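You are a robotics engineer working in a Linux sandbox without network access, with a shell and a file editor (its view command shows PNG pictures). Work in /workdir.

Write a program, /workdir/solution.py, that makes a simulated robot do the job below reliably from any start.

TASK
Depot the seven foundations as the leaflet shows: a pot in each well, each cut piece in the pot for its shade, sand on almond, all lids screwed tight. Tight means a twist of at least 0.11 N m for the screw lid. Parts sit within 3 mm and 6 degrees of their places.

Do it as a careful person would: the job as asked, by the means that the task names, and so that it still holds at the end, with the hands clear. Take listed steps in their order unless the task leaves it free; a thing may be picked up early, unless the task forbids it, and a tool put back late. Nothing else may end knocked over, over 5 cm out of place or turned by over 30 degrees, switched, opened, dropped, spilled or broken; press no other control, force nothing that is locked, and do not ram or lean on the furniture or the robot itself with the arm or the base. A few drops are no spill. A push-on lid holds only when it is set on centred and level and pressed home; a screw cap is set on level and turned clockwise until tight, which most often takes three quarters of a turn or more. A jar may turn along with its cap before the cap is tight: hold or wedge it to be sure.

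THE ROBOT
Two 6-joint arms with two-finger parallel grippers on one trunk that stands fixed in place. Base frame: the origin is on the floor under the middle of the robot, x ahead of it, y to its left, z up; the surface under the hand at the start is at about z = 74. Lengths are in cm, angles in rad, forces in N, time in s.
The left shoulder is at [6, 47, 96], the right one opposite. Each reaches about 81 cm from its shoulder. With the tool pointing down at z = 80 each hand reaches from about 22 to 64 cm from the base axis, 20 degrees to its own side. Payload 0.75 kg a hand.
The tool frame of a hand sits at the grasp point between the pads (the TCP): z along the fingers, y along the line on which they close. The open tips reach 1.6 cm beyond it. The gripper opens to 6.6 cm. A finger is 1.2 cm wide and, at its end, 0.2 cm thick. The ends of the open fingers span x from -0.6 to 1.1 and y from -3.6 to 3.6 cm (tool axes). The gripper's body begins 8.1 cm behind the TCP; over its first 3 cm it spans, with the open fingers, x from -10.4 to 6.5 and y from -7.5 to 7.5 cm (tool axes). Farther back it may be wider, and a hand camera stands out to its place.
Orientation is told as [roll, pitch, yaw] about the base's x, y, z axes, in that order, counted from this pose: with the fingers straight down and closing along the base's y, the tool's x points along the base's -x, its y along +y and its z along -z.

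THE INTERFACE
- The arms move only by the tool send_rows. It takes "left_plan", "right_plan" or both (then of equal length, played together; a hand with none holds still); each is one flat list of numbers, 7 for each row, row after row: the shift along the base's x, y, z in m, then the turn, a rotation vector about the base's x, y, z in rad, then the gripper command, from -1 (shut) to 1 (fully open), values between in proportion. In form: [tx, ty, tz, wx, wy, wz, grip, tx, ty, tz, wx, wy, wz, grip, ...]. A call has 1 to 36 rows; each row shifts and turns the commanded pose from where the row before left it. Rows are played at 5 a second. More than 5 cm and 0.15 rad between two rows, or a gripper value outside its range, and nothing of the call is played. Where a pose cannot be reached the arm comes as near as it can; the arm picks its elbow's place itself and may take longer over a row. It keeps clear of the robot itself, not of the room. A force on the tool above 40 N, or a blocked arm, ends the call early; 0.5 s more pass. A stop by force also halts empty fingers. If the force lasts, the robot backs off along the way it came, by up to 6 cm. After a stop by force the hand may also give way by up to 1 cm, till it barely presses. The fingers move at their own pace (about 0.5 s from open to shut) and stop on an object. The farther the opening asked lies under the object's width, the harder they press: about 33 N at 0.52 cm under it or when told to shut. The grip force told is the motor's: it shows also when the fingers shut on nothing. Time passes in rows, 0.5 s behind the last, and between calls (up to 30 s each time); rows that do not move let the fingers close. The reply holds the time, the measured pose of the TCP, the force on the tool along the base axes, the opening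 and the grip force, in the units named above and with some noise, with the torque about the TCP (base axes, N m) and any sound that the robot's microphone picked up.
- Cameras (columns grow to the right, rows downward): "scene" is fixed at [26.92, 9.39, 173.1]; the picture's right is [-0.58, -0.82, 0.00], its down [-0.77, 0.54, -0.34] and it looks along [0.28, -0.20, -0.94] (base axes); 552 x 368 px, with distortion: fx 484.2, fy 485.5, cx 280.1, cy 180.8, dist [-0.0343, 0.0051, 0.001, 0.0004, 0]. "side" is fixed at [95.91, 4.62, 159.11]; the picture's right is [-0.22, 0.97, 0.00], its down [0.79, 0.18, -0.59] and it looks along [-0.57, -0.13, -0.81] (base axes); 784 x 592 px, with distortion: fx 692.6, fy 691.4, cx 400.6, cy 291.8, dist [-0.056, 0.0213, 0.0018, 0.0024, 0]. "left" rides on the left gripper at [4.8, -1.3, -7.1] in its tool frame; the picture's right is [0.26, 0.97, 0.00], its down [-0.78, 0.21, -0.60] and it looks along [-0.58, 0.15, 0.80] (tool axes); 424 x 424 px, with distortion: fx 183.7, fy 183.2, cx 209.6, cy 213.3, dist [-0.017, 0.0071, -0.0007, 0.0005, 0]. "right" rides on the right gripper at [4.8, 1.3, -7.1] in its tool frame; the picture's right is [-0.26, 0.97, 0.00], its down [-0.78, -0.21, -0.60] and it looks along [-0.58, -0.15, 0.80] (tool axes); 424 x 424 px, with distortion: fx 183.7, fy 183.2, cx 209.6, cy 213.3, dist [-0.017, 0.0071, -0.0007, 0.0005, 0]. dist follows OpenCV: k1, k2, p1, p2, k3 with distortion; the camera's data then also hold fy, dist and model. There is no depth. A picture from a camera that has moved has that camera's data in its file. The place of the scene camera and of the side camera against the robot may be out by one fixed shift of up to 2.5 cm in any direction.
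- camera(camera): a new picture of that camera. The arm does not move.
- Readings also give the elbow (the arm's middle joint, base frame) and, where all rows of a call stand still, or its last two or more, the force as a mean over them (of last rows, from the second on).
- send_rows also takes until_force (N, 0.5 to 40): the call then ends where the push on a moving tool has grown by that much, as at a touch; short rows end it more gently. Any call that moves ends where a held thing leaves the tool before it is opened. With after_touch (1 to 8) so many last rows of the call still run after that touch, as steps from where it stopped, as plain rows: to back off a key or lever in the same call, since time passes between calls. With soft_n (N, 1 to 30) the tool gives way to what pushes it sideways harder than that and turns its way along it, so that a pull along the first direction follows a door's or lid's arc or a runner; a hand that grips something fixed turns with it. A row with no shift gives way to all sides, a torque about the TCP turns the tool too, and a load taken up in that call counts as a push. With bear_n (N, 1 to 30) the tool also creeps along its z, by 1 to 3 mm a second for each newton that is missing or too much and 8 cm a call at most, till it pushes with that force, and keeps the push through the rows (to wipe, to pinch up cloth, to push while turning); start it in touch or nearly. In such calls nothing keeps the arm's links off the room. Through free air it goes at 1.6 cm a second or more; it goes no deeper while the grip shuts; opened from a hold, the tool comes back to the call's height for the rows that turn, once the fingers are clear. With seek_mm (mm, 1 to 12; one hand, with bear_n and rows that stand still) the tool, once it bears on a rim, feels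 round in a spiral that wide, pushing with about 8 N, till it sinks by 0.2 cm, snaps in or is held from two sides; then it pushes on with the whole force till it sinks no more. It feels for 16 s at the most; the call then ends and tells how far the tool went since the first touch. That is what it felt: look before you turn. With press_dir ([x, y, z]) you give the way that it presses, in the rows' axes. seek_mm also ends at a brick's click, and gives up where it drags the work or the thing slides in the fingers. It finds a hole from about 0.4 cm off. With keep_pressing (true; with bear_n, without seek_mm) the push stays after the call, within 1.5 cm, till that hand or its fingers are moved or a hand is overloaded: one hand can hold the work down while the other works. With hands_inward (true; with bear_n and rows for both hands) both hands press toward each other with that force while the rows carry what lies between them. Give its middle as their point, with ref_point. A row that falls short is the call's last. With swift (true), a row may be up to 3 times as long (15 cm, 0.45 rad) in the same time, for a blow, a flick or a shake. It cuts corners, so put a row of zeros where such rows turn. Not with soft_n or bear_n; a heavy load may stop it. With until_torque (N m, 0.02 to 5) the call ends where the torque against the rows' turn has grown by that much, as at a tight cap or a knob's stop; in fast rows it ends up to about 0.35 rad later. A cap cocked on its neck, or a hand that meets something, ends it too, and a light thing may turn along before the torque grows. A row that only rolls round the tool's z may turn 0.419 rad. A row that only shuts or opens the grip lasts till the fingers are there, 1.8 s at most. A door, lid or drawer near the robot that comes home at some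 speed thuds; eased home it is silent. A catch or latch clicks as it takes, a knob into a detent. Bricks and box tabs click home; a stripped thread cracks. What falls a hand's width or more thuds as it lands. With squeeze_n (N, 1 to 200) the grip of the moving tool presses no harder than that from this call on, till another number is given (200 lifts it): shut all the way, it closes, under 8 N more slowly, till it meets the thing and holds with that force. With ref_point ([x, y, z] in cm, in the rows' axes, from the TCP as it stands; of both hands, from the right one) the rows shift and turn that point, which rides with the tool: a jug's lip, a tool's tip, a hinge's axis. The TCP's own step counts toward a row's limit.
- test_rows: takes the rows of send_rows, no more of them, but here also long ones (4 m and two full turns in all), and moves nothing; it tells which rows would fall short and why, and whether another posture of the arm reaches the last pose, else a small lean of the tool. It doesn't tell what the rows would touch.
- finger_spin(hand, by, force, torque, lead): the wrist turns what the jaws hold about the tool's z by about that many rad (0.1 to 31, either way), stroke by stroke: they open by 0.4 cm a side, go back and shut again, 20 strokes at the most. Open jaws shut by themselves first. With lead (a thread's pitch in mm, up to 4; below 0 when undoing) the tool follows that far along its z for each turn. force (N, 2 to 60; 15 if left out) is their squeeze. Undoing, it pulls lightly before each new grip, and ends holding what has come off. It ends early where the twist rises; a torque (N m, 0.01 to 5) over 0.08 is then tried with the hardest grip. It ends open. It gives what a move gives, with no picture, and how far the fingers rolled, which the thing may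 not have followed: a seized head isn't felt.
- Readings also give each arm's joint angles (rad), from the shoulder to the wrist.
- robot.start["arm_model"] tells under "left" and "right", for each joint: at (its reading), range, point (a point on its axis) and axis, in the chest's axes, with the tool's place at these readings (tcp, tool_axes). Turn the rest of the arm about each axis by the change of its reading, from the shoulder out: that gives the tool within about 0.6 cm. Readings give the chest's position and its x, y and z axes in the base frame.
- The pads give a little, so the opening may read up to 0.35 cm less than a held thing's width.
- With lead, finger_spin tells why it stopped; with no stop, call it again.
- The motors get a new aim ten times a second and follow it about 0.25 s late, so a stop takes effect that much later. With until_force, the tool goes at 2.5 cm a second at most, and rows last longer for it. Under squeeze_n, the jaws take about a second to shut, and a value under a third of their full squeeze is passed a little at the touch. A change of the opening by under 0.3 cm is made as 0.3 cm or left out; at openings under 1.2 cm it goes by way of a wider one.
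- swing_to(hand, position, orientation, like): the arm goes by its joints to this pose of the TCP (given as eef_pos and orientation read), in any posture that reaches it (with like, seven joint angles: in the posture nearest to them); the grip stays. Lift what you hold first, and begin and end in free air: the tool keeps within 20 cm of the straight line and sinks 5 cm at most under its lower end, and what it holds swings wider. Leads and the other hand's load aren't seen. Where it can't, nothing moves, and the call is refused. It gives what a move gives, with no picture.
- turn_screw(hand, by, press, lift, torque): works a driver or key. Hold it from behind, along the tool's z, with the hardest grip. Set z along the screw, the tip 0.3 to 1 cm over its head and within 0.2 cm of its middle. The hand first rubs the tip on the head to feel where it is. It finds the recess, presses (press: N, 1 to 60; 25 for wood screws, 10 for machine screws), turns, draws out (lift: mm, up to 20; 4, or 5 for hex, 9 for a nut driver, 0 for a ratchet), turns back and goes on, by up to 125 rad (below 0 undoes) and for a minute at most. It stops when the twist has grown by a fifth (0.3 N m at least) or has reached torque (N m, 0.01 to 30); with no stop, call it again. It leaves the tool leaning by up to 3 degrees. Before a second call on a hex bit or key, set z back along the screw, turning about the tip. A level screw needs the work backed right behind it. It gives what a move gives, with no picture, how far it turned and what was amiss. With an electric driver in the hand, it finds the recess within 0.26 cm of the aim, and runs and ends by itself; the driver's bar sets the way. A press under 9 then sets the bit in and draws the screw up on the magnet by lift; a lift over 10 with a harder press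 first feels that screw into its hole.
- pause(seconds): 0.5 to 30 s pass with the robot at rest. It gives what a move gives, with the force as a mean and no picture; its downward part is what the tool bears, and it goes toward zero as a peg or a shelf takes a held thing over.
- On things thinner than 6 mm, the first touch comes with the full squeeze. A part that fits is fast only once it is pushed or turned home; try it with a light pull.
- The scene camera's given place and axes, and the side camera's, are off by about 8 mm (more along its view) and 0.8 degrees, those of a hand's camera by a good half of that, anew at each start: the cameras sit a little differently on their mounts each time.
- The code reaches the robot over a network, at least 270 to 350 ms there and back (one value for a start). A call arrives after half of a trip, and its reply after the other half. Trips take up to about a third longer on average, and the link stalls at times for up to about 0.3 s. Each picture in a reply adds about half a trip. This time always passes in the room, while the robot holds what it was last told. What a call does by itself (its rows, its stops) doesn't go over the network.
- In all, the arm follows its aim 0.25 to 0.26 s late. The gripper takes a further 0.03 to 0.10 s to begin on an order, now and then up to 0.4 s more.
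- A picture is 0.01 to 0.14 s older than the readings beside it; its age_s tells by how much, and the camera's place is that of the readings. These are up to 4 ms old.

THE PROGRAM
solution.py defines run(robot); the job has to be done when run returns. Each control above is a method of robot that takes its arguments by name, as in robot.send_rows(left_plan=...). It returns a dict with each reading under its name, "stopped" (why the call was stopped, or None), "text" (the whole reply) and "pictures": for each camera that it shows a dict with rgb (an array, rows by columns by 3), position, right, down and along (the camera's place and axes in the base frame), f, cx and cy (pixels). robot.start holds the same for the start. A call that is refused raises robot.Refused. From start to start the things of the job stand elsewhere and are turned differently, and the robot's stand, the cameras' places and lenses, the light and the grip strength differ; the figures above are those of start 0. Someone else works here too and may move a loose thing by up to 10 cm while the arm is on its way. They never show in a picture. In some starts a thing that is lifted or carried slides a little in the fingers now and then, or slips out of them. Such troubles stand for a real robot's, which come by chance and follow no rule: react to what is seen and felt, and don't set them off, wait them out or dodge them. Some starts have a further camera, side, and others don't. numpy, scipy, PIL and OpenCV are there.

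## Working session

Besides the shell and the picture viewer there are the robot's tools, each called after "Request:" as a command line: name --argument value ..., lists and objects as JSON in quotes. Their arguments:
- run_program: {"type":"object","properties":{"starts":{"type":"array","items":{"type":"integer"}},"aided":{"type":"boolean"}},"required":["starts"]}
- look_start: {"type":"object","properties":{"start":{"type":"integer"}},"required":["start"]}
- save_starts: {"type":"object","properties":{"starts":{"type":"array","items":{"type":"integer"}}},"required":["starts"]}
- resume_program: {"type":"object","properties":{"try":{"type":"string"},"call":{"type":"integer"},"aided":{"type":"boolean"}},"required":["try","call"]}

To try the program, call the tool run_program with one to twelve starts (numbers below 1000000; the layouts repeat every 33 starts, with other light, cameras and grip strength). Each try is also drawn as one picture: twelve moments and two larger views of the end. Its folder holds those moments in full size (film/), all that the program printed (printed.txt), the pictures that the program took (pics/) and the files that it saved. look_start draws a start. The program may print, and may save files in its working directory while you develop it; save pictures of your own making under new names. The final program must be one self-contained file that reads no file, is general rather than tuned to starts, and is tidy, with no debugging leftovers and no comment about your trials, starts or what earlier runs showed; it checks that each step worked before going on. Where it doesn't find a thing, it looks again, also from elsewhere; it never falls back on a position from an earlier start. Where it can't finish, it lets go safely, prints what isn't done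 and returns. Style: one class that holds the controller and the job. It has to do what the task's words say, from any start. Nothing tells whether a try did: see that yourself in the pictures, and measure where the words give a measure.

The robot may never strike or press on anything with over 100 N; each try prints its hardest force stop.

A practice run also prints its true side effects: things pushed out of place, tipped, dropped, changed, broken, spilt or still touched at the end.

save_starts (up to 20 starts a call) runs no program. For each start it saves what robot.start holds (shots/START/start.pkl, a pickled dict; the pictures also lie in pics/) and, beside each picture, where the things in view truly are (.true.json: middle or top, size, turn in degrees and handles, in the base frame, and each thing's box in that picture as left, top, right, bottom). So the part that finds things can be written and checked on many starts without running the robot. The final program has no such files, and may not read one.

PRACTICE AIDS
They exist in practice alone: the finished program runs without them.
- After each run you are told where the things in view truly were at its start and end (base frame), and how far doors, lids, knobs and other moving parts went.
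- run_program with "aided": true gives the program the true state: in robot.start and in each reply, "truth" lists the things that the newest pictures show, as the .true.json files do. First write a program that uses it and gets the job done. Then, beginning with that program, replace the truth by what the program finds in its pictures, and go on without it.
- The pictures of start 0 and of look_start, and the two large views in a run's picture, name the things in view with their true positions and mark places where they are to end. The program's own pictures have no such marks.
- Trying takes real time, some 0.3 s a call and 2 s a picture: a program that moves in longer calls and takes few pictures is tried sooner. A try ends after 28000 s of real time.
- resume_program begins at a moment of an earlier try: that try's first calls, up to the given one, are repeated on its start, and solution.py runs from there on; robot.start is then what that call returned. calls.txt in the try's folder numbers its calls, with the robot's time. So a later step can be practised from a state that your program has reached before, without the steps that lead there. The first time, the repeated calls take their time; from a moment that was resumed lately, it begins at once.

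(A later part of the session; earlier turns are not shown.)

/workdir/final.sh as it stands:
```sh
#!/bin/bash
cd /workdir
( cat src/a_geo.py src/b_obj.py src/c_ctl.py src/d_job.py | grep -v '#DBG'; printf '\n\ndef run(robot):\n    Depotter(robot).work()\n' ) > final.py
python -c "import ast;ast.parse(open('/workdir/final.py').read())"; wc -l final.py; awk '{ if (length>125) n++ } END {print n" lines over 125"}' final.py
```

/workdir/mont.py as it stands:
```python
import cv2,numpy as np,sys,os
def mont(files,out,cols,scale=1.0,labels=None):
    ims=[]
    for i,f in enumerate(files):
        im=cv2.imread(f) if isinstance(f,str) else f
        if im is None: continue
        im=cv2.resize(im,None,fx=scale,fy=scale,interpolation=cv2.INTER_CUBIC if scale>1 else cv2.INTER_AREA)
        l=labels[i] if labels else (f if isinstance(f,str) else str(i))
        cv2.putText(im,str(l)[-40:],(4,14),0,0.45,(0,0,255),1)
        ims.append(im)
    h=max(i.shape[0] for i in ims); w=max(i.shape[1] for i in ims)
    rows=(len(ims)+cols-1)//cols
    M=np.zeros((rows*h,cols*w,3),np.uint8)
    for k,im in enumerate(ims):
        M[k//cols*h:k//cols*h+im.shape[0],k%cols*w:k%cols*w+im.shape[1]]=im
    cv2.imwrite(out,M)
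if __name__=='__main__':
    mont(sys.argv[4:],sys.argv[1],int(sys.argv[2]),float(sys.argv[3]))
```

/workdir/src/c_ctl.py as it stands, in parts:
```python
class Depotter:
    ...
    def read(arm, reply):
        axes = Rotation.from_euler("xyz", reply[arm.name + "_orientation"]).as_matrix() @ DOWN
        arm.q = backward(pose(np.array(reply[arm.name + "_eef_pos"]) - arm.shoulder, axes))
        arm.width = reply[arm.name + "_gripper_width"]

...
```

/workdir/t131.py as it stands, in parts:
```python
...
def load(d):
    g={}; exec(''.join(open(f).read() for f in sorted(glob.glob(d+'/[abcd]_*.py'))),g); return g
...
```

```bash
cd /workdir; grep -E -A3 'STOPPED' runs/043_start216/out.txt | cut -c1-90; python - <<'P'
import pickle,numpy as np
L=pickle.load(open('/workdir/runs/043_start216/log.pkl','rb'))
for i,(n,kw,o) in enumerate(L):
    if n=='send_rows' and o['stopped']:
        h='left' if 'left_plan' in kw else 'right'
        print(' | '.join(f"z{o2[h+'_eef_pos'][2]:.2f} F{o2[h+'_ft_force'][2]:4.1f}" for n2,k2,o2 in L[i:i+7] if n2=='send_rows'))
P
./final.sh; python chk.py; cp -r src src_bak10; cp final.py solution.py; grep -n -i -E 'dbg|debug|trial|run [0-9]|start [0-9]|open\(|pickle|print\(' solution.py
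```

```text
      STOPPED stopped in row 3 (left hand): the torque grew by the amount asked; the comma
      6.05:0.05 [ 0.02 -0.09 -0.07] [ 5. -4.  4.] 3.6
      release 8 [-0.04 -0.02  0.05]
   screwed 1.49 -0.06 True TRUE -1,0 call 549
--
      STOPPED stopped in row 4 (right hand): the torque grew by the amount asked; the comm
      6.45:0.07 [-0.01  0.06 -0.08] [1. 1. 2.] 3.61
      release 2 [-0.01  0.06  0.01]
   screwed 1.5 -0.06 True TRUE 0,-1 call 675
--
      STOPPED stopped in row 3 (right hand): the torque grew by the amount asked; the comm
      6.50:0.00 [ 0.09  0.06 -0.05] [-2.  0.  2.] 3.58
      release 5 [0.05 0.02 0.02]
   screwed 1.58 -0.05 True TRUE 0,0 call 787
z79.19 F 4.5 | z79.22 F 0.0 | z79.30 F-0.3 | z79.21 F 3.7 | z79.32 F 0.1 | z79.17 F 5.4 | z79.37 F 0.7
z78.71 F 1.5 | z78.72 F 1.5 | z78.72 F 1.0 | z78.73 F-0.2 | z80.33 F-3.9 | z81.23 F-3.3
z78.97 F 1.6 | z78.98 F 0.6 | z78.98 F 1.0 | z78.98 F 0.8 | z78.98 F 0.6 | z78.99 F-0.1 | z78.99 F-1.3
1835 final.py
 lines over 125
unused def run
unused def __init__
agreement unused {'score', 'count'}
self attrs undefined set()
robot attrs {'start', 'send_rows', 'camera', 'Refused'}
fields never read {None}
1831:        print("Not done - " + "; ".join(remains) if remains else "All pieces are in their pots and all lids are tight.")
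```

```bash
cd /workdir
md5sum solution.py
```

```text
cb8e48f8a1f4fea374907ca5fd9974a8  solution.py
```

Request:
run_program --starts '[300,301,302,303,304,305]'

```text
start 300: the program ran to its end; ended at 2726 s after 1469 calls; force stops 0; side effects: none; picture: runs/044_start300/film.png
truly, at the start (base frame, cm): square pot middle [52.5, 17.6, 76.0], turned 32.0 degrees; square pot middle [59.4, 27.2, 75.2], turned -23.0 degrees; square pot middle [35.0, 33.7, 75.2], turned 106.0 degrees; square pot middle [62.0, 20.1, 75.7], turned -156.0 degrees; square pot middle [29.7, 5.4, 75.2], turned -150.0 degrees; square pot middle [30.2, -27.8, 75.2], turned 62.0 degrees; cut cocoa piece middle [57.6, 9.5, 81.6], turned -90.0 degrees; cut chestnut piece middle [57.6, 4.5, 81.5], turned -90.0 degrees; cut amber piece middle [57.6, -0.5, 81.5], turned -90.0 degrees; cut toffee piece middle [57.6, -5.5, 81.5], turned -90.0 degrees; cut honey piece middle [57.6, -10.5, 81.5], turned -90.0 degrees; cut almond piece middle [57.6, -15.5, 81.5], turned -90.0 degrees; cut sand piece middle [57.6, -20.5, 81.5], turned -90.0 degrees; screw lid middle [36.6, -39.3, 74.5], turned 164.0 degrees; screw lid middle [48.7, -32.8, 75.3], turned 107.0 degrees; screw lid middle [43.2, -29.8, 75.3], turned -90.0 degrees
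truly, at the end (base frame, cm): square pot middle [47.9, -8.6, 76.4], turned -2.0 degrees; square pot middle [48.0, 4.0, 76.4], turned -91.0 degrees; square pot middle [39.3, 10.8, 76.0], turned 67.0 degrees; square pot middle [47.9, -2.3, 76.4], turned 179.0 degrees; square pot middle [47.9, -14.9, 76.4], turned 178.0 degrees; square pot middle [47.9, -21.2, 76.4], turned -1.0 degrees; cut cocoa piece middle [39.3, 10.7, 75.8], turned -91.0 degrees; cut chestnut piece middle [47.9, 4.1, 76.2], turned -122.0 degrees; cut amber piece middle [48.0, -2.3, 76.2], turned -59.0 degrees; cut toffee piece middle [47.9, -8.6, 76.2], turned -93.0 degrees; cut honey piece middle [48.0, -14.9, 76.2], turned 160.0 degrees; cut sand piece middle [47.9, -21.4, 77.1], turned 150.0 degrees; screw lid middle [47.9, -21.2, 77.5], turned 114.0 degrees; screw lid middle [47.9, -8.6, 77.5], turned -25.0 degrees; screw lid middle [47.9, -2.3, 77.5], turned 129.0 degrees; screw lid middle [48.0, 4.0, 77.5], turned 146.0 degrees
Not done - cocoa well: cocoa piece, lid, tightening

start 301: the program ran to its end; ended at 2128 s after 1160 calls; force stops 0; side effects: none; picture: runs/044_start301/film.png
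truly, at the start (base frame, cm): square pot middle [33.6, 29.2, 75.2], turned -168.0 degrees; square pot middle [59.0, 28.2, 75.2], turned -26.0 degrees; square pot middle [48.4, 28.6, 75.2], turned 171.0 degrees; square pot middle [31.8, -14.4, 75.7], turned 83.0 degrees; square pot middle [36.2, -6.0, 76.0], turned 149.0 degrees; square pot middle [33.8, 7.9, 76.0], turned -118.0 degrees; cut cocoa piece middle [57.6, 9.5, 81.6], turned -90.0 degrees; cut chestnut piece middle [57.6, 4.5, 81.5], turned -90.0 degrees; cut amber piece middle [57.6, -0.5, 81.5], turned -90.0 degrees; cut toffee piece middle [57.6, -5.5, 81.5], turned -90.0 degrees; cut honey piece middle [57.6, -10.5, 81.5], turned -90.0 degrees; cut almond piece middle [57.6, -15.5, 81.5], turned -90.0 degrees; cut sand piece middle [57.6, -20.5, 81.5], turned -90.0 degrees; screw lid middle [53.6, -38.1, 74.5], turned -174.0 degrees; screw lid middle [50.0, -29.8, 75.3], turned -90.0 degrees; screw lid middle [43.2, -29.8, 75.3], turned -90.0 degrees
truly, at the end (base frame, cm): square pot middle [48.1, 10.3, 76.4], turned 178.0 degrees; square pot middle [48.0, -2.3, 76.4], turned -1.0 degrees; square pot middle [48.0, 4.0, 76.4], turned 88.0 degrees; square pot middle [47.9, -21.2, 76.4], turned -1.0 degrees; square pot middle [48.0, -14.9, 76.4], turned 88.0 degrees; square pot middle [48.0, -8.6, 76.4], turned 178.0 degrees; cut cocoa piece middle [48.1, 10.4, 76.2], turned -102.0 degrees; cut chestnut piece middle [48.0, 4.0, 76.2], turned -122.0 degrees; cut amber piece middle [48.0, -2.3, 76.2], turned -63.0 degrees; cut toffee piece middle [47.9, -8.7, 76.2], turned -92.0 degrees; cut honey piece middle [47.9, -14.9, 76.2], turned -163.0 degrees; cut almond piece middle [47.9, -21.2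, 76.2], turned 29.0 degrees; cut sand piece middle [48.1, -21.2, 77.1], turned 157.0 degrees; screw lid middle [48.0, -14.9, 77.5], turned 116.0 degrees; screw lid middle [48.0, -8.6, 77.5], turned 159.0 degrees; screw lid middle [48.0, -2.3, 77.5], turned 129.0 degrees
All pieces are in their pots and all lids are tight.

start 302: the program ran to its end; ended at 2887 s after 1575 calls; force stops 0; side effects: none; picture: runs/044_start302/film.png
truly, at the start (base frame, cm): square pot middle [29.4, 14.8, 75.2], turned 28.0 degrees; square pot middle [65.0, 21.5, 75.2], turned -38.0 degrees; square pot middle [45.6, 23.5, 75.2], turned 85.0 degrees; square pot middle [49.8, 15.2, 76.0], turned 129.0 degrees; square pot middle [30.8, -2.0, 75.6], turned 40.0 degrees; square pot middle [43.7, 16.2, 76.0], turned -18.0 degrees; cut cocoa piece middle [57.6, 4.5, 81.6], turned -90.0 degrees; cut chestnut piece middle [57.6, -0.5, 81.5], turned -90.0 degrees; cut amber piece middle [57.6, -5.5, 81.5], turned -90.0 degrees; cut toffee piece middle [57.6, -10.5, 81.5], turned -90.0 degrees; cut honey piece middle [57.6, -15.5, 81.5], turned -90.0 degrees; cut almond piece middle [57.6, -20.5, 81.5], turned -90.0 degrees; cut sand piece middle [57.6, -25.5, 81.5], turned -90.0 degrees; screw lid middle [49.0, -48.2, 74.5], turned -155.0 degrees; screw lid middle [48.7, -38.3, 75.3], turned 88.0 degrees; screw lid middle [43.2, -34.8, 75.3], turned -90.0 degrees
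truly, at the end (base frame, cm): square pot middle [48.0, -19.9, 76.4], turned -2.0 degrees; square pot middle [48.0, -1.0, 76.4], turned -91.0 degrees; square pot middle [48.0, 5.3, 76.4], turned -91.0 degrees; square pot middle [48.0, -13.6, 76.4], turned 88.0 degrees; square pot middle [48.0, -26.2, 76.4], turned -2.0 degrees; square pot middle [48.0, -7.3, 76.4], turned -1.0 degrees; cut cocoa piece middle [47.9, 5.4, 76.2], turned -131.0 degrees; cut chestnut piece middle [47.9, -0.9, 76.2], turned -84.0 degrees; cut amber piece middle [47.9, -7.2, 76.2], turned -92.0 degrees; cut toffee piece middle [47.9, -13.5, 76.2], turned -112.0 degrees; cut honey piece middle [47.9, -19.9, 76.2], turned 177.0 degrees; cut sand piece middle [47.9, -26.2, 77.1], turned 158.0 degrees; screw lid middle [48.0, -19.9, 77.5], turned -40.0 degrees; screw lid middle [48.0, -13.6, 77.5], turned -83.0 degrees; screw lid middle [48.0, -7.3, 77.5], turned -67.0 degrees; screw lid middle [48.0, -26.2, 77.5], turned 30.0 degrees
All pieces are in their pots and all lids are tight.

start 303: the program ran to its end; ended at 1906 s after 1065 calls; force stops 0; side effects: none; picture: runs/044_start303/film.png
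truly, at the start (base frame, cm): square pot middle [59.3, 22.3, 76.0], turned -152.0 degrees; square pot middle [48.1, 30.1, 75.2], turned -87.0 degrees; square pot middle [29.6, 12.0, 75.2], turned 156.0 degrees; square pot middle [51.9, 16.9, 76.0], turned -25.0 degrees; square pot middle [36.8, 29.4, 75.2], turned -122.0 degrees; square pot middle [36.9, 15.9, 76.0], turned 33.0 degrees; cut cocoa piece middle [57.6, 9.5, 81.6], turned -90.0 degrees; cut chestnut piece middle [57.6, 4.5, 81.5], turned -90.0 degrees; cut amber piece middle [57.6, -0.5, 81.5], turned -90.0 degrees; cut toffee piece middle [57.6, -5.5, 81.5], turned -90.0 degrees; cut honey piece middle [57.6, -10.5, 81.5], turned -90.0 degrees; cut almond piece middle [57.6, -15.5, 81.5], turned -90.0 degrees; cut sand piece middle [57.6, -20.5, 81.5], turned -90.0 degrees; screw lid middle [53.2, -41.8, 74.5], turned -132.0 degrees; screw lid middle [49.8, -33.1, 75.3], turned -170.0 degrees; screw lid middle [43.1, -31.4, 75.3], turned -138.0 degrees
truly, at the end (base frame, cm): square pot middle [48.0, -2.3, 76.4], turned 178.0 degrees; square pot middle [48.0, 10.3, 76.4], turned 179.0 degrees; square pot middle [47.9, -21.2, 76.4], turned 88.0 degrees; square pot middle [48.0, -8.6, 76.4], turned -92.0 degrees; square pot middle [48.0, 4.0, 76.4], turned 178.0 degrees; square pot middle [47.9, -14.9, 76.4], turned -2.0 degrees; cut cocoa piece middle [47.9, 10.4, 76.2], turned -71.0 degrees; cut chestnut piece middle [48.0, 3.9, 76.2], turned -131.0 degrees; cut amber piece middle [48.1, -2.2, 76.2], turned -117.0 degrees; cut toffee piece middle [48.0, -8.7, 76.2], turned -93.0 degrees; cut honey piece middle [48.0, -14.9, 76.2], turned -162.0 degrees; cut almond piece middle [47.9, -21.2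, 76.2], turned 26.0 degrees; cut sand piece middle [47.9, -21.1, 77.1], turned 7.0 degrees; screw lid middle [47.9, -21.2, 77.5], turned -124.0 degrees; screw lid middle [48.0, -14.9, 77.5], turned -10.0 degrees; screw lid middle [48.0, -8.6, 77.5], turned 51.0 degrees
All pieces are in their pots and all lids are tight.

start 304: the program ran to its end; ended at 2133 s after 1256 calls; force stops 0; side effects: none; picture: runs/044_start304/film.png
truly, at the start (base frame, cm): square pot middle [44.7, 31.1, 75.2], turned -70.0 degrees; square pot middle [42.9, 20.5, 76.0], turned 157.0 degrees; square pot middle [57.1, 20.1, 76.0], turned 165.0 degrees; square pot middle [33.4, 23.1, 75.9], turned -5.0 degrees; square pot middle [38.8, 12.4, 76.0], turned -21.0 degrees; square pot middle [32.1, 6.5, 75.8], turned -136.0 degrees; cut cocoa piece middle [57.6, 9.5, 81.6], turned -90.0 degrees; cut chestnut piece middle [57.6, 4.5, 81.5], turned -90.0 degrees; cut amber piece middle [57.6, -0.5, 81.5], turned -90.0 degrees; cut toffee piece middle [57.6, -5.5, 81.5], turned -90.0 degrees; cut honey piece middle [57.6, -10.5, 81.5], turned -90.0 degrees; cut almond piece middle [57.6, -15.5, 81.5], turned -90.0 degrees; cut sand piece middle [57.6, -20.5, 81.5], turned -90.0 degrees; screw lid middle [56.3, -26.3, 75.3], turned -81.0 degrees; screw lid middle [50.0, -29.8, 75.3], turned -90.0 degrees; screw lid middle [43.0, -28.8, 75.3], turned 14.0 degrees
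truly, at the end (base frame, cm): square pot middle [48.0, 10.3, 76.4], turned -91.0 degrees; square pot middle [48.0, -2.3, 76.4], turned -180.0 degrees; square pot middle [48.0, -8.6, 76.4], turned 88.0 degrees; square pot middle [48.1, 4.0, 76.4], turned -90.0 degrees; square pot middle [48.0, -14.9, 76.4], turned -92.0 degrees; square pot middle [47.9, -21.2, 76.4], turned 179.0 degrees; cut cocoa piece middle [47.9, 10.3, 76.2], turned -90.0 degrees; cut chestnut piece middle [47.9, 4.1, 76.2], turned -102.0 degrees; cut amber piece middle [47.9, -2.3, 76.2], turned -80.0 degrees; cut toffee piece middle [47.8, -8.6, 76.2], turned -62.0 degrees; cut honey piece middle [47.9, -14.9, 76.2], turned -112.0 degrees; cut almond piece middle [47.8, -21.3, 76.2], turned 170.0 degrees; cut sand piece middle [47.8, -21.3, 77.1], turned 149.0 degrees; screw lid middle [48.1, 4.0, 77.5], turned -121.0 degrees; screw lid middle [48.0, -14.9, 77.5], turned 81.0 degrees; screw lid middle [48.0, -2.3, 77.5], turned -133.0 degrees
All pieces are in their pots and all lids are tight.

start 305: the program ran to its end; ended at 2498 s after 1383 calls; force stops 0; side effects: none; picture: runs/044_start305/film.png
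truly, at the start (base frame, cm): square pot middle [32.1, 4.8, 75.8], turned -100.0 degrees; square pot middle [67.4, 24.8, 75.2], turned -132.0 degrees; square pot middle [30.7, -3.3, 75.2], turned -5.0 degrees; square pot middle [30.3, 11.4, 75.2], turned 37.0 degrees; square pot middle [43.1, 21.1, 76.0], turned 45.0 degrees; square pot middle [38.6, 13.8, 76.0], turned -19.0 degrees; cut cocoa piece middle [57.6, 9.5, 81.6], turned -90.0 degrees; cut chestnut piece middle [57.6, 4.5, 81.5], turned -90.0 degrees; cut amber piece middle [57.6, -0.5, 81.5], turned -90.0 degrees; cut toffee piece middle [57.6, -5.5, 81.5], turned -90.0 degrees; cut honey piece middle [57.6, -10.5, 81.5], turned -90.0 degrees; cut almond piece middle [57.6, -15.5, 81.5], turned -90.0 degrees; cut sand piece middle [57.6, -20.5, 81.5], turned -90.0 degrees; screw lid middle [64.8, -35.9, 74.5], turned -158.0 degrees; screw lid middle [49.0, -27.6, 75.3], turned -100.0 degrees; screw lid middle [43.2, -29.8, 75.3], turned -90.0 degrees
truly, at the end (base frame, cm): square pot middle [47.9, -15.0, 76.4], turned 179.0 degrees; square pot middle [48.0, 10.2, 76.4], turned -92.0 degrees; square pot middle [47.9, -21.3, 76.4], turned -91.0 degrees; square pot middle [48.0, -8.7, 76.4], turned -2.0 degrees; square pot middle [48.0, 3.9, 76.4], turned -2.0 degrees; square pot middle [48.0, -2.4, 76.4], turned -91.0 degrees; cut cocoa piece middle [48.0, 10.3, 76.2], turned -91.0 degrees; cut chestnut piece middle [47.9, 3.9, 76.2], turned -109.0 degrees; cut amber piece middle [47.9, -2.4, 76.2], turned -112.0 degrees; cut toffee piece middle [48.1, -8.6, 76.2], turned -91.0 degrees; cut honey piece middle [47.9, -15.0, 76.2], turned 10.0 degrees; cut almond piece middle [47.8, -21.3, 76.2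], turned 9.0 degrees; cut sand piece middle [47.8, -21.3, 77.1], turned 38.0 degrees; screw lid middle [47.9, -15.0, 77.5], turned -58.0 degrees; screw lid middle [48.0, -2.4, 77.5], turned 162.0 degrees; screw lid middle [48.0, -8.7, 77.5], turned 98.0 degrees
All pieces are in their pots and all lids are tight.
```

View /workdir/runs/044_start300/film.png

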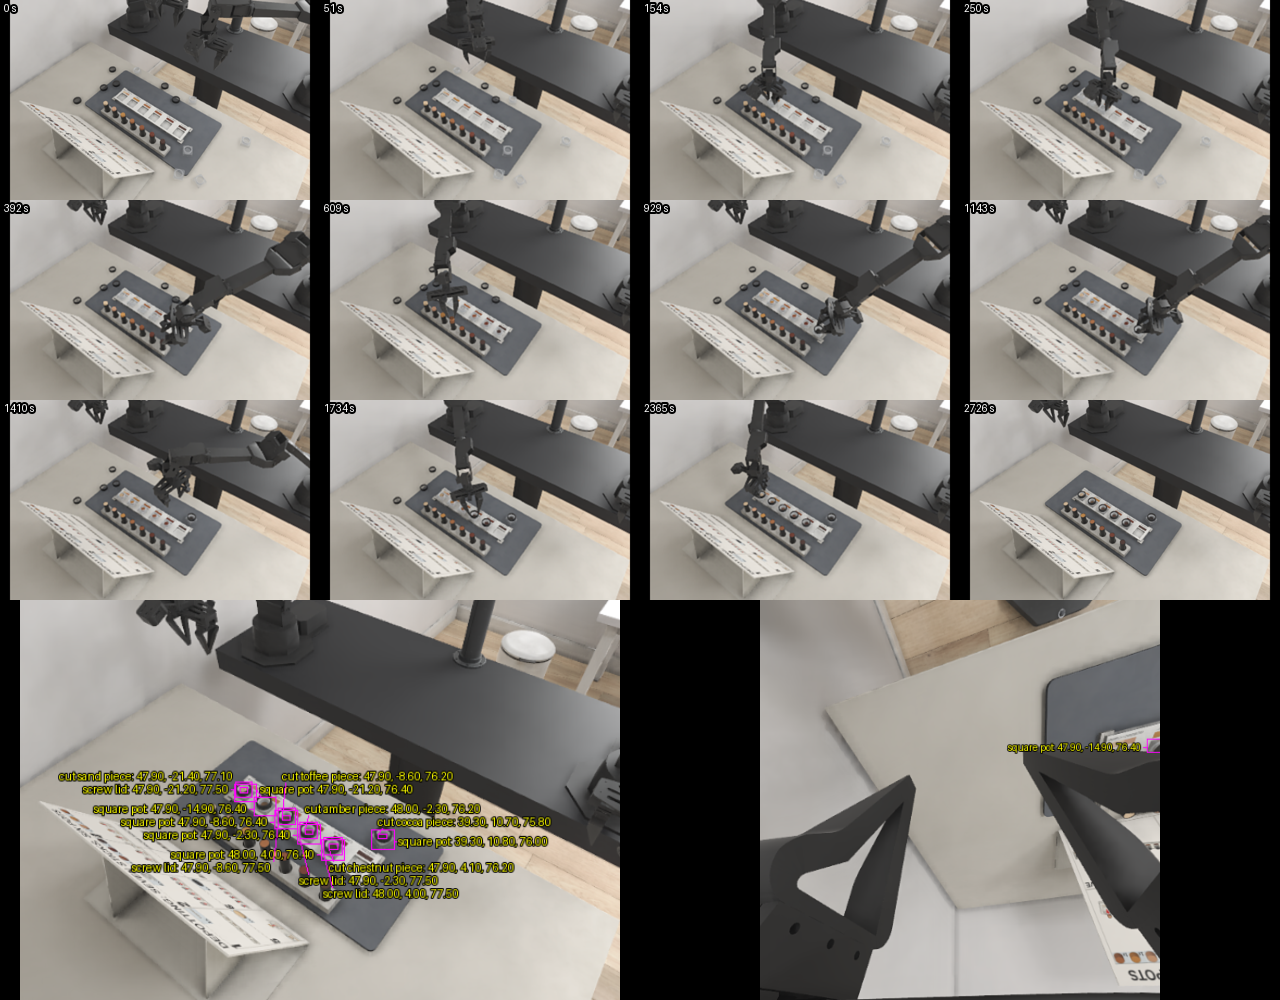

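```bash
cd /workdir; ls runs/044_start300/pics | grep png | sed -n '1,400p' | tr '\n' ' ' | sed 's/_left.png/L/g; s/_right.png/R/g' | cut -c1-1800; echo; head -c 600 runs/044_start300/pics/$(ls runs/044_start300/pics | grep json | sed -n 100p)
```

```text
000L 000R 000_scene.png 000_side.png 001_scene.png 005L 008L 010L 013L 016L 018L 021L 023L 027R 030R 032R 035R 038R 040R 043R 045R 048R 057R 059R 069R 072R 077R 079R 090R 094L 099L 1002R 1006R 1008R 1016R 101L 1021R 1024R 1035R 104L 1056R 106L 1077R 1098R 109L 1123R 1125R 1133R 1137R 1139R 113L 1146R 1153R 1160R 1166R 1168R 116L 1182R 1203R 123R 1240R 1243R 1250R 1255R 1257R 1265R 1272R 1279R 1286R 128R 1291R 1293R 1309R 130R 1343R 1345R 1351R 1355R 1357R 1364R 1371R 1378R 1385R 1389R 1392R 139R 1412R 143L 1454R 1458L 1462L 1464L 1466L 1470R 1474R 1476R 1478R 1480R 1483R 1487R 1489R 1491R 1493R 1495R 1499R 149L 1501R 1503R 1505R 1508R 1513R 1515R 1517R 1519R 151L 1521R 1529R 1533R 1535R 1537R 1539R 161L 163L 169L 171L 181L 184L 189L 191L 205L 208L 219L 221L 233L 235L 237L 239L 249L 251L 269L 271L 273L 279R 288R 290R 314R 316R 318R 320R 327R 329R 337R 339R 341R 343R 351R 353R 368R 370R 372R 374R 380R 382R 393R 395R 397R 400R 407R 409R 432R 434R 436R 440L 449L 453L 455L 462L 469L 477L 484L 491L 498L 505L 512L 520L 527L 534L 541L 548L 555L 563L 570L 577L 584L 591L 598L 601L 606L 608L 615L 622L 629L 636L 643L 651L 658L 665L 672L 679L 686L 693L 701L 708L 715L 722L 729L 736L 743L 751L 756L 762L 764L 766L 771L 773L 775L 778L 780L 784L 786L 788L 790L 794L 796L 798L 801L 803L 807L 809L 811L 813L 817L 819L 821L 823L 826L 830L 832L 834L 836L 839L 845L 850L 853L 860L 867L 873L 875L 903L 937L 955L 993L 996R 

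{"position": [35.67, -25.26, 98.4], "right": [-0.2921, 0.9563, 0.005], "down": [0.7816, 0.2357, 0.5775], "along": [0.5511, 0.1725, -0.8164], "f": 183.7, "cx": 209.6, "cy": 213.3, "fy": 183.2, "dist": [-0.017, 0.0071, -0.0007, 0.0005, 0], "model": "radial", "age_s": 0.029}
```

```bash
cd /workdir; python - <<'P'
import cv2,numpy as np,json
ims=[]
for n in (449,453,455,469,498,541,598,601,606,608,629,679,751,756,762,764):
    im=cv2.imread(f'runs/044_start300/pics/{n:03d}_left.png'); j=json.load(open(f'runs/044_start300/pics/{n:03d}_left.json'))
    c=cv2.resize(im[140:330,100:290],(300,300),interpolation=cv2.INTER_CUBIC); cv2.putText(c,f"{n} z{j['position'][2]}",(4,16),0,.55,(0,255,255),1); ims.append(c)
cv2.imwrite('v/a.png',np.vstack([np.hstack(ims[i:i+4]) for i in range(0,16,4)]))
print([(n,json.load(open(f'runs/044_start300/pics/{n:03d}_left.json'))['position']) for n in (449,453,455,462,469,477,484,491,498,505,512,541,570,598,601,606,608,615,622,629,636,679,715,751)])
P
```

```text
[(449, [49.59, 11.6, 89.24]), (453, [49.17, 11.16, 88.84]), (455, [49.34, 11.6, 88.69]), (462, [49.23, 11.7, 88.11]), (469, [49.29, 11.75, 88.09]), (477, [49.36, 11.81, 88.06]), (484, [49.34, 11.77, 88.0]), (491, [49.33, 11.8, 87.92]), (498, [49.32, 11.79, 87.9]), (505, [49.38, 11.9, 87.89]), (512, [49.6, 12.06, 88.01]), (541, [49.78, 12.37, 87.84]), (570, [49.55, 11.87, 88.04]), (598, [49.38, 11.71, 88.17]), (601, [49.17, 11.73, 89.58]), (606, [49.21, 11.35, 88.96]), (608, [49.35, 11.73, 88.79]), (615, [49.45, 11.65, 88.4]), (622, [49.38, 11.65, 88.28]), (629, [49.4, 11.64, 88.21]), (636, [49.53, 11.63, 88.27]), (679, [49.41, 11.57, 88.16]), (715, [49.39, 11.67, 88.1]), (751, [49.35, 11.59, 88.15])]
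```

View /workdir/v/a.png

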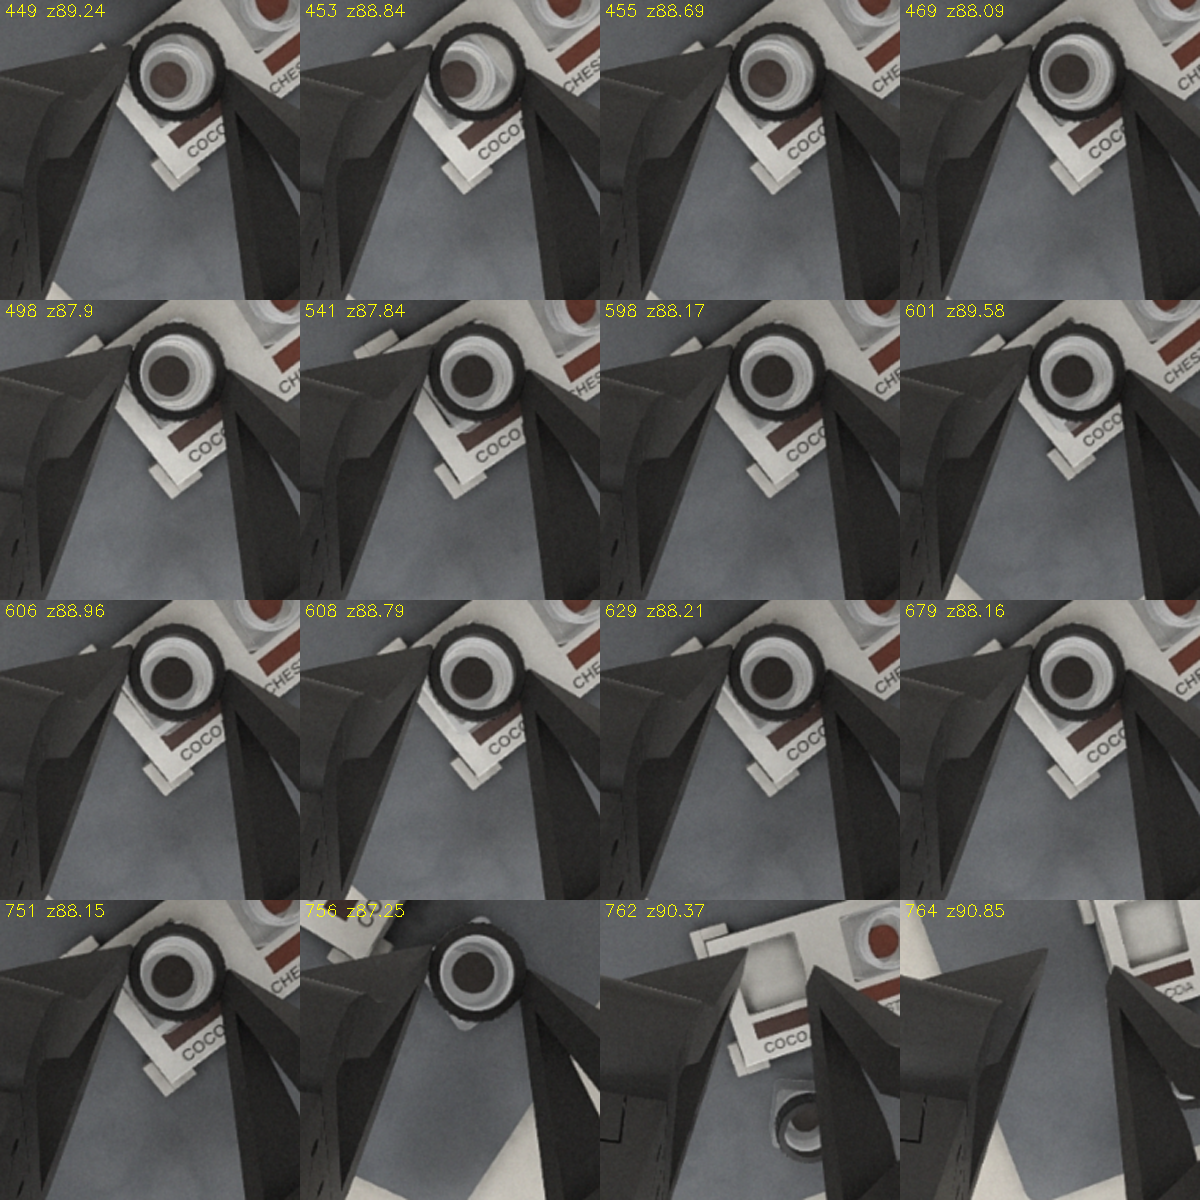

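```bash
cd /workdir; cat > t134.py <<'P'
from dv import *
rows=[]
for d in sorted(glob.glob('runs/04[123]*')+glob.glob('runs/035*')):
    K=pickle.load(open(d+'/keep.pkl','rb')); E=[s for s in K['stat'] if s[1]=='ease']; t=open(d+'/out.txt').read()
    import re
    for tries,call in re.findall(r'hover .* tries (\d+) call (\d+)',t):
        tries,call=int(tries),int(call); M=np.array([s[3] for s in E if call-tries<=s[0]<=call])
        inb=(-M[:,2]<0.06); rows.append((d[5:],call,len(M),int(inb.sum()),M))
print('in-band counts',np.bincount([min(r[3],20) for r in rows]))
print('lowest',np.histogram([(-r[4][:,2]).min() for r in rows],[-1,-.3,-.2,-.15,-.1,-.05,0,.06,1])[0])
for r in sorted(rows,key=lambda r:-r[3])[:5]:
    M=r[4]; k=max(1,len(M)//26); print(r[:4]); print('  aside',' '.join(f'{x*100:3.0f}' for x in norm(M[::k,:2],axis=1))); print('  z    ',' '.join(f'{-x*100:3.0f}' for x in M[::k,2]))
r=max(rows,key=lambda r:r[2]); M=r[4]; k=4; print(r[:4]); print('  x',' '.join(f'{x*100:3.0f}' for x in M[::k,0])); print('  y',' '.join(f'{x*100:3.0f}' for x in M[::k,1])); print('  z',' '.join(f'{-x*100:3.0f}' for x in M[::k,2]))
P
python t134.py
```

```text
in-band counts [ 0 80 12  7  6  6  4  1  2  1  0  0  0  1  0  1  0  0  0  0  1]
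lowest [  0   0   0   2   1  14 105   0]
('042_start199', 520, 113, 20)
  aside  13   3   3   3   6   3   3   6   5   3   3   4   4   7  10   6   6   9  10   4   7   7   8  10   9  10  21   8   5
  z      58  52  49  43  43  36  31  20  27  22  19  18  11   3   8  17  12   3  20  16   8   6   9   4   5   2  15   9   5
('035_start155', 1451, 99, 15)
  aside  10   4   4   5   5   6   2   2   2   6   2   7   9   7   7   6  23  24   4   2  26  14  19  16  12   8   6   4   3   2   1   3   2
  z      48  28  21  16  16  15  15  12  11  13  10   5   6   7   7   5   7  11  19  17   9   0  10  12  16  24  20  23  19  16  15  11   7
('035_start164', 1089, 29, 13)
  aside   2  12  11  11   8   7   6   6   6   6   5   3   4   4   4   4  11  11  12  12  12   6   7   7  10  10  10   9   3
  z      43  36  31  30  13  11  10  10   9   9  12  12  10   9   8   7  -2  -3  -1  -1  -0  -5  -4  -3 -12 -11 -10  -9  -2
('041_start196', 799, 49, 9)
  aside   4   2   1   1   1   3   6   5   5   5   7   8  12   9   5   5   5   6   8   9  13   7  13  10  16  14   4  17  14   9  12  13  12   7  15   6   7   7   6   5   8   1  12   8   7   9   9  10   3
  z      41  34  33  32  31  30  29  29  29  28  32  30  29  27  18  17  15  14  13  13  11  19  23  18  14   7  12   6  -0  15  14  14  16   9  19   8  14  13  12  10  10   7  -1   0   0   0   0   1   5
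('035_start152', 1007, 57, 8)
  aside  10   4  10  14   4   4   5   4   2   1   1   1   2   2   3   6  15   8  15   9   5   8   8   8   7  15   9   6   5
  z      44  38  34  39  32  30  27  28  24  23  22  20  18  17  14  13  14   8   8  16  13   8   1   2   5  16  12   8   4
('042_start199', 520, 113, 20)
  x -13  -0   3   3  -5   2  -0   0  -4  -2   0  -1   3   7  -8   2   4  -1   6  -3  -6   2   8  -8   8   6 -13  -7  -4
  y  -2  -3  -1  -2   3   3   3  -6   2  -2  -3   4   3  -3  -6   6   5  -9   8  -2  -4  -6  -2   6   3  -7  17   3   3
  z  58  52  49  43  43  36  31  20  27  22  19  18  11   3   8  17  12   3  20  16   8   6   9   4   5   2  15   9   5
```

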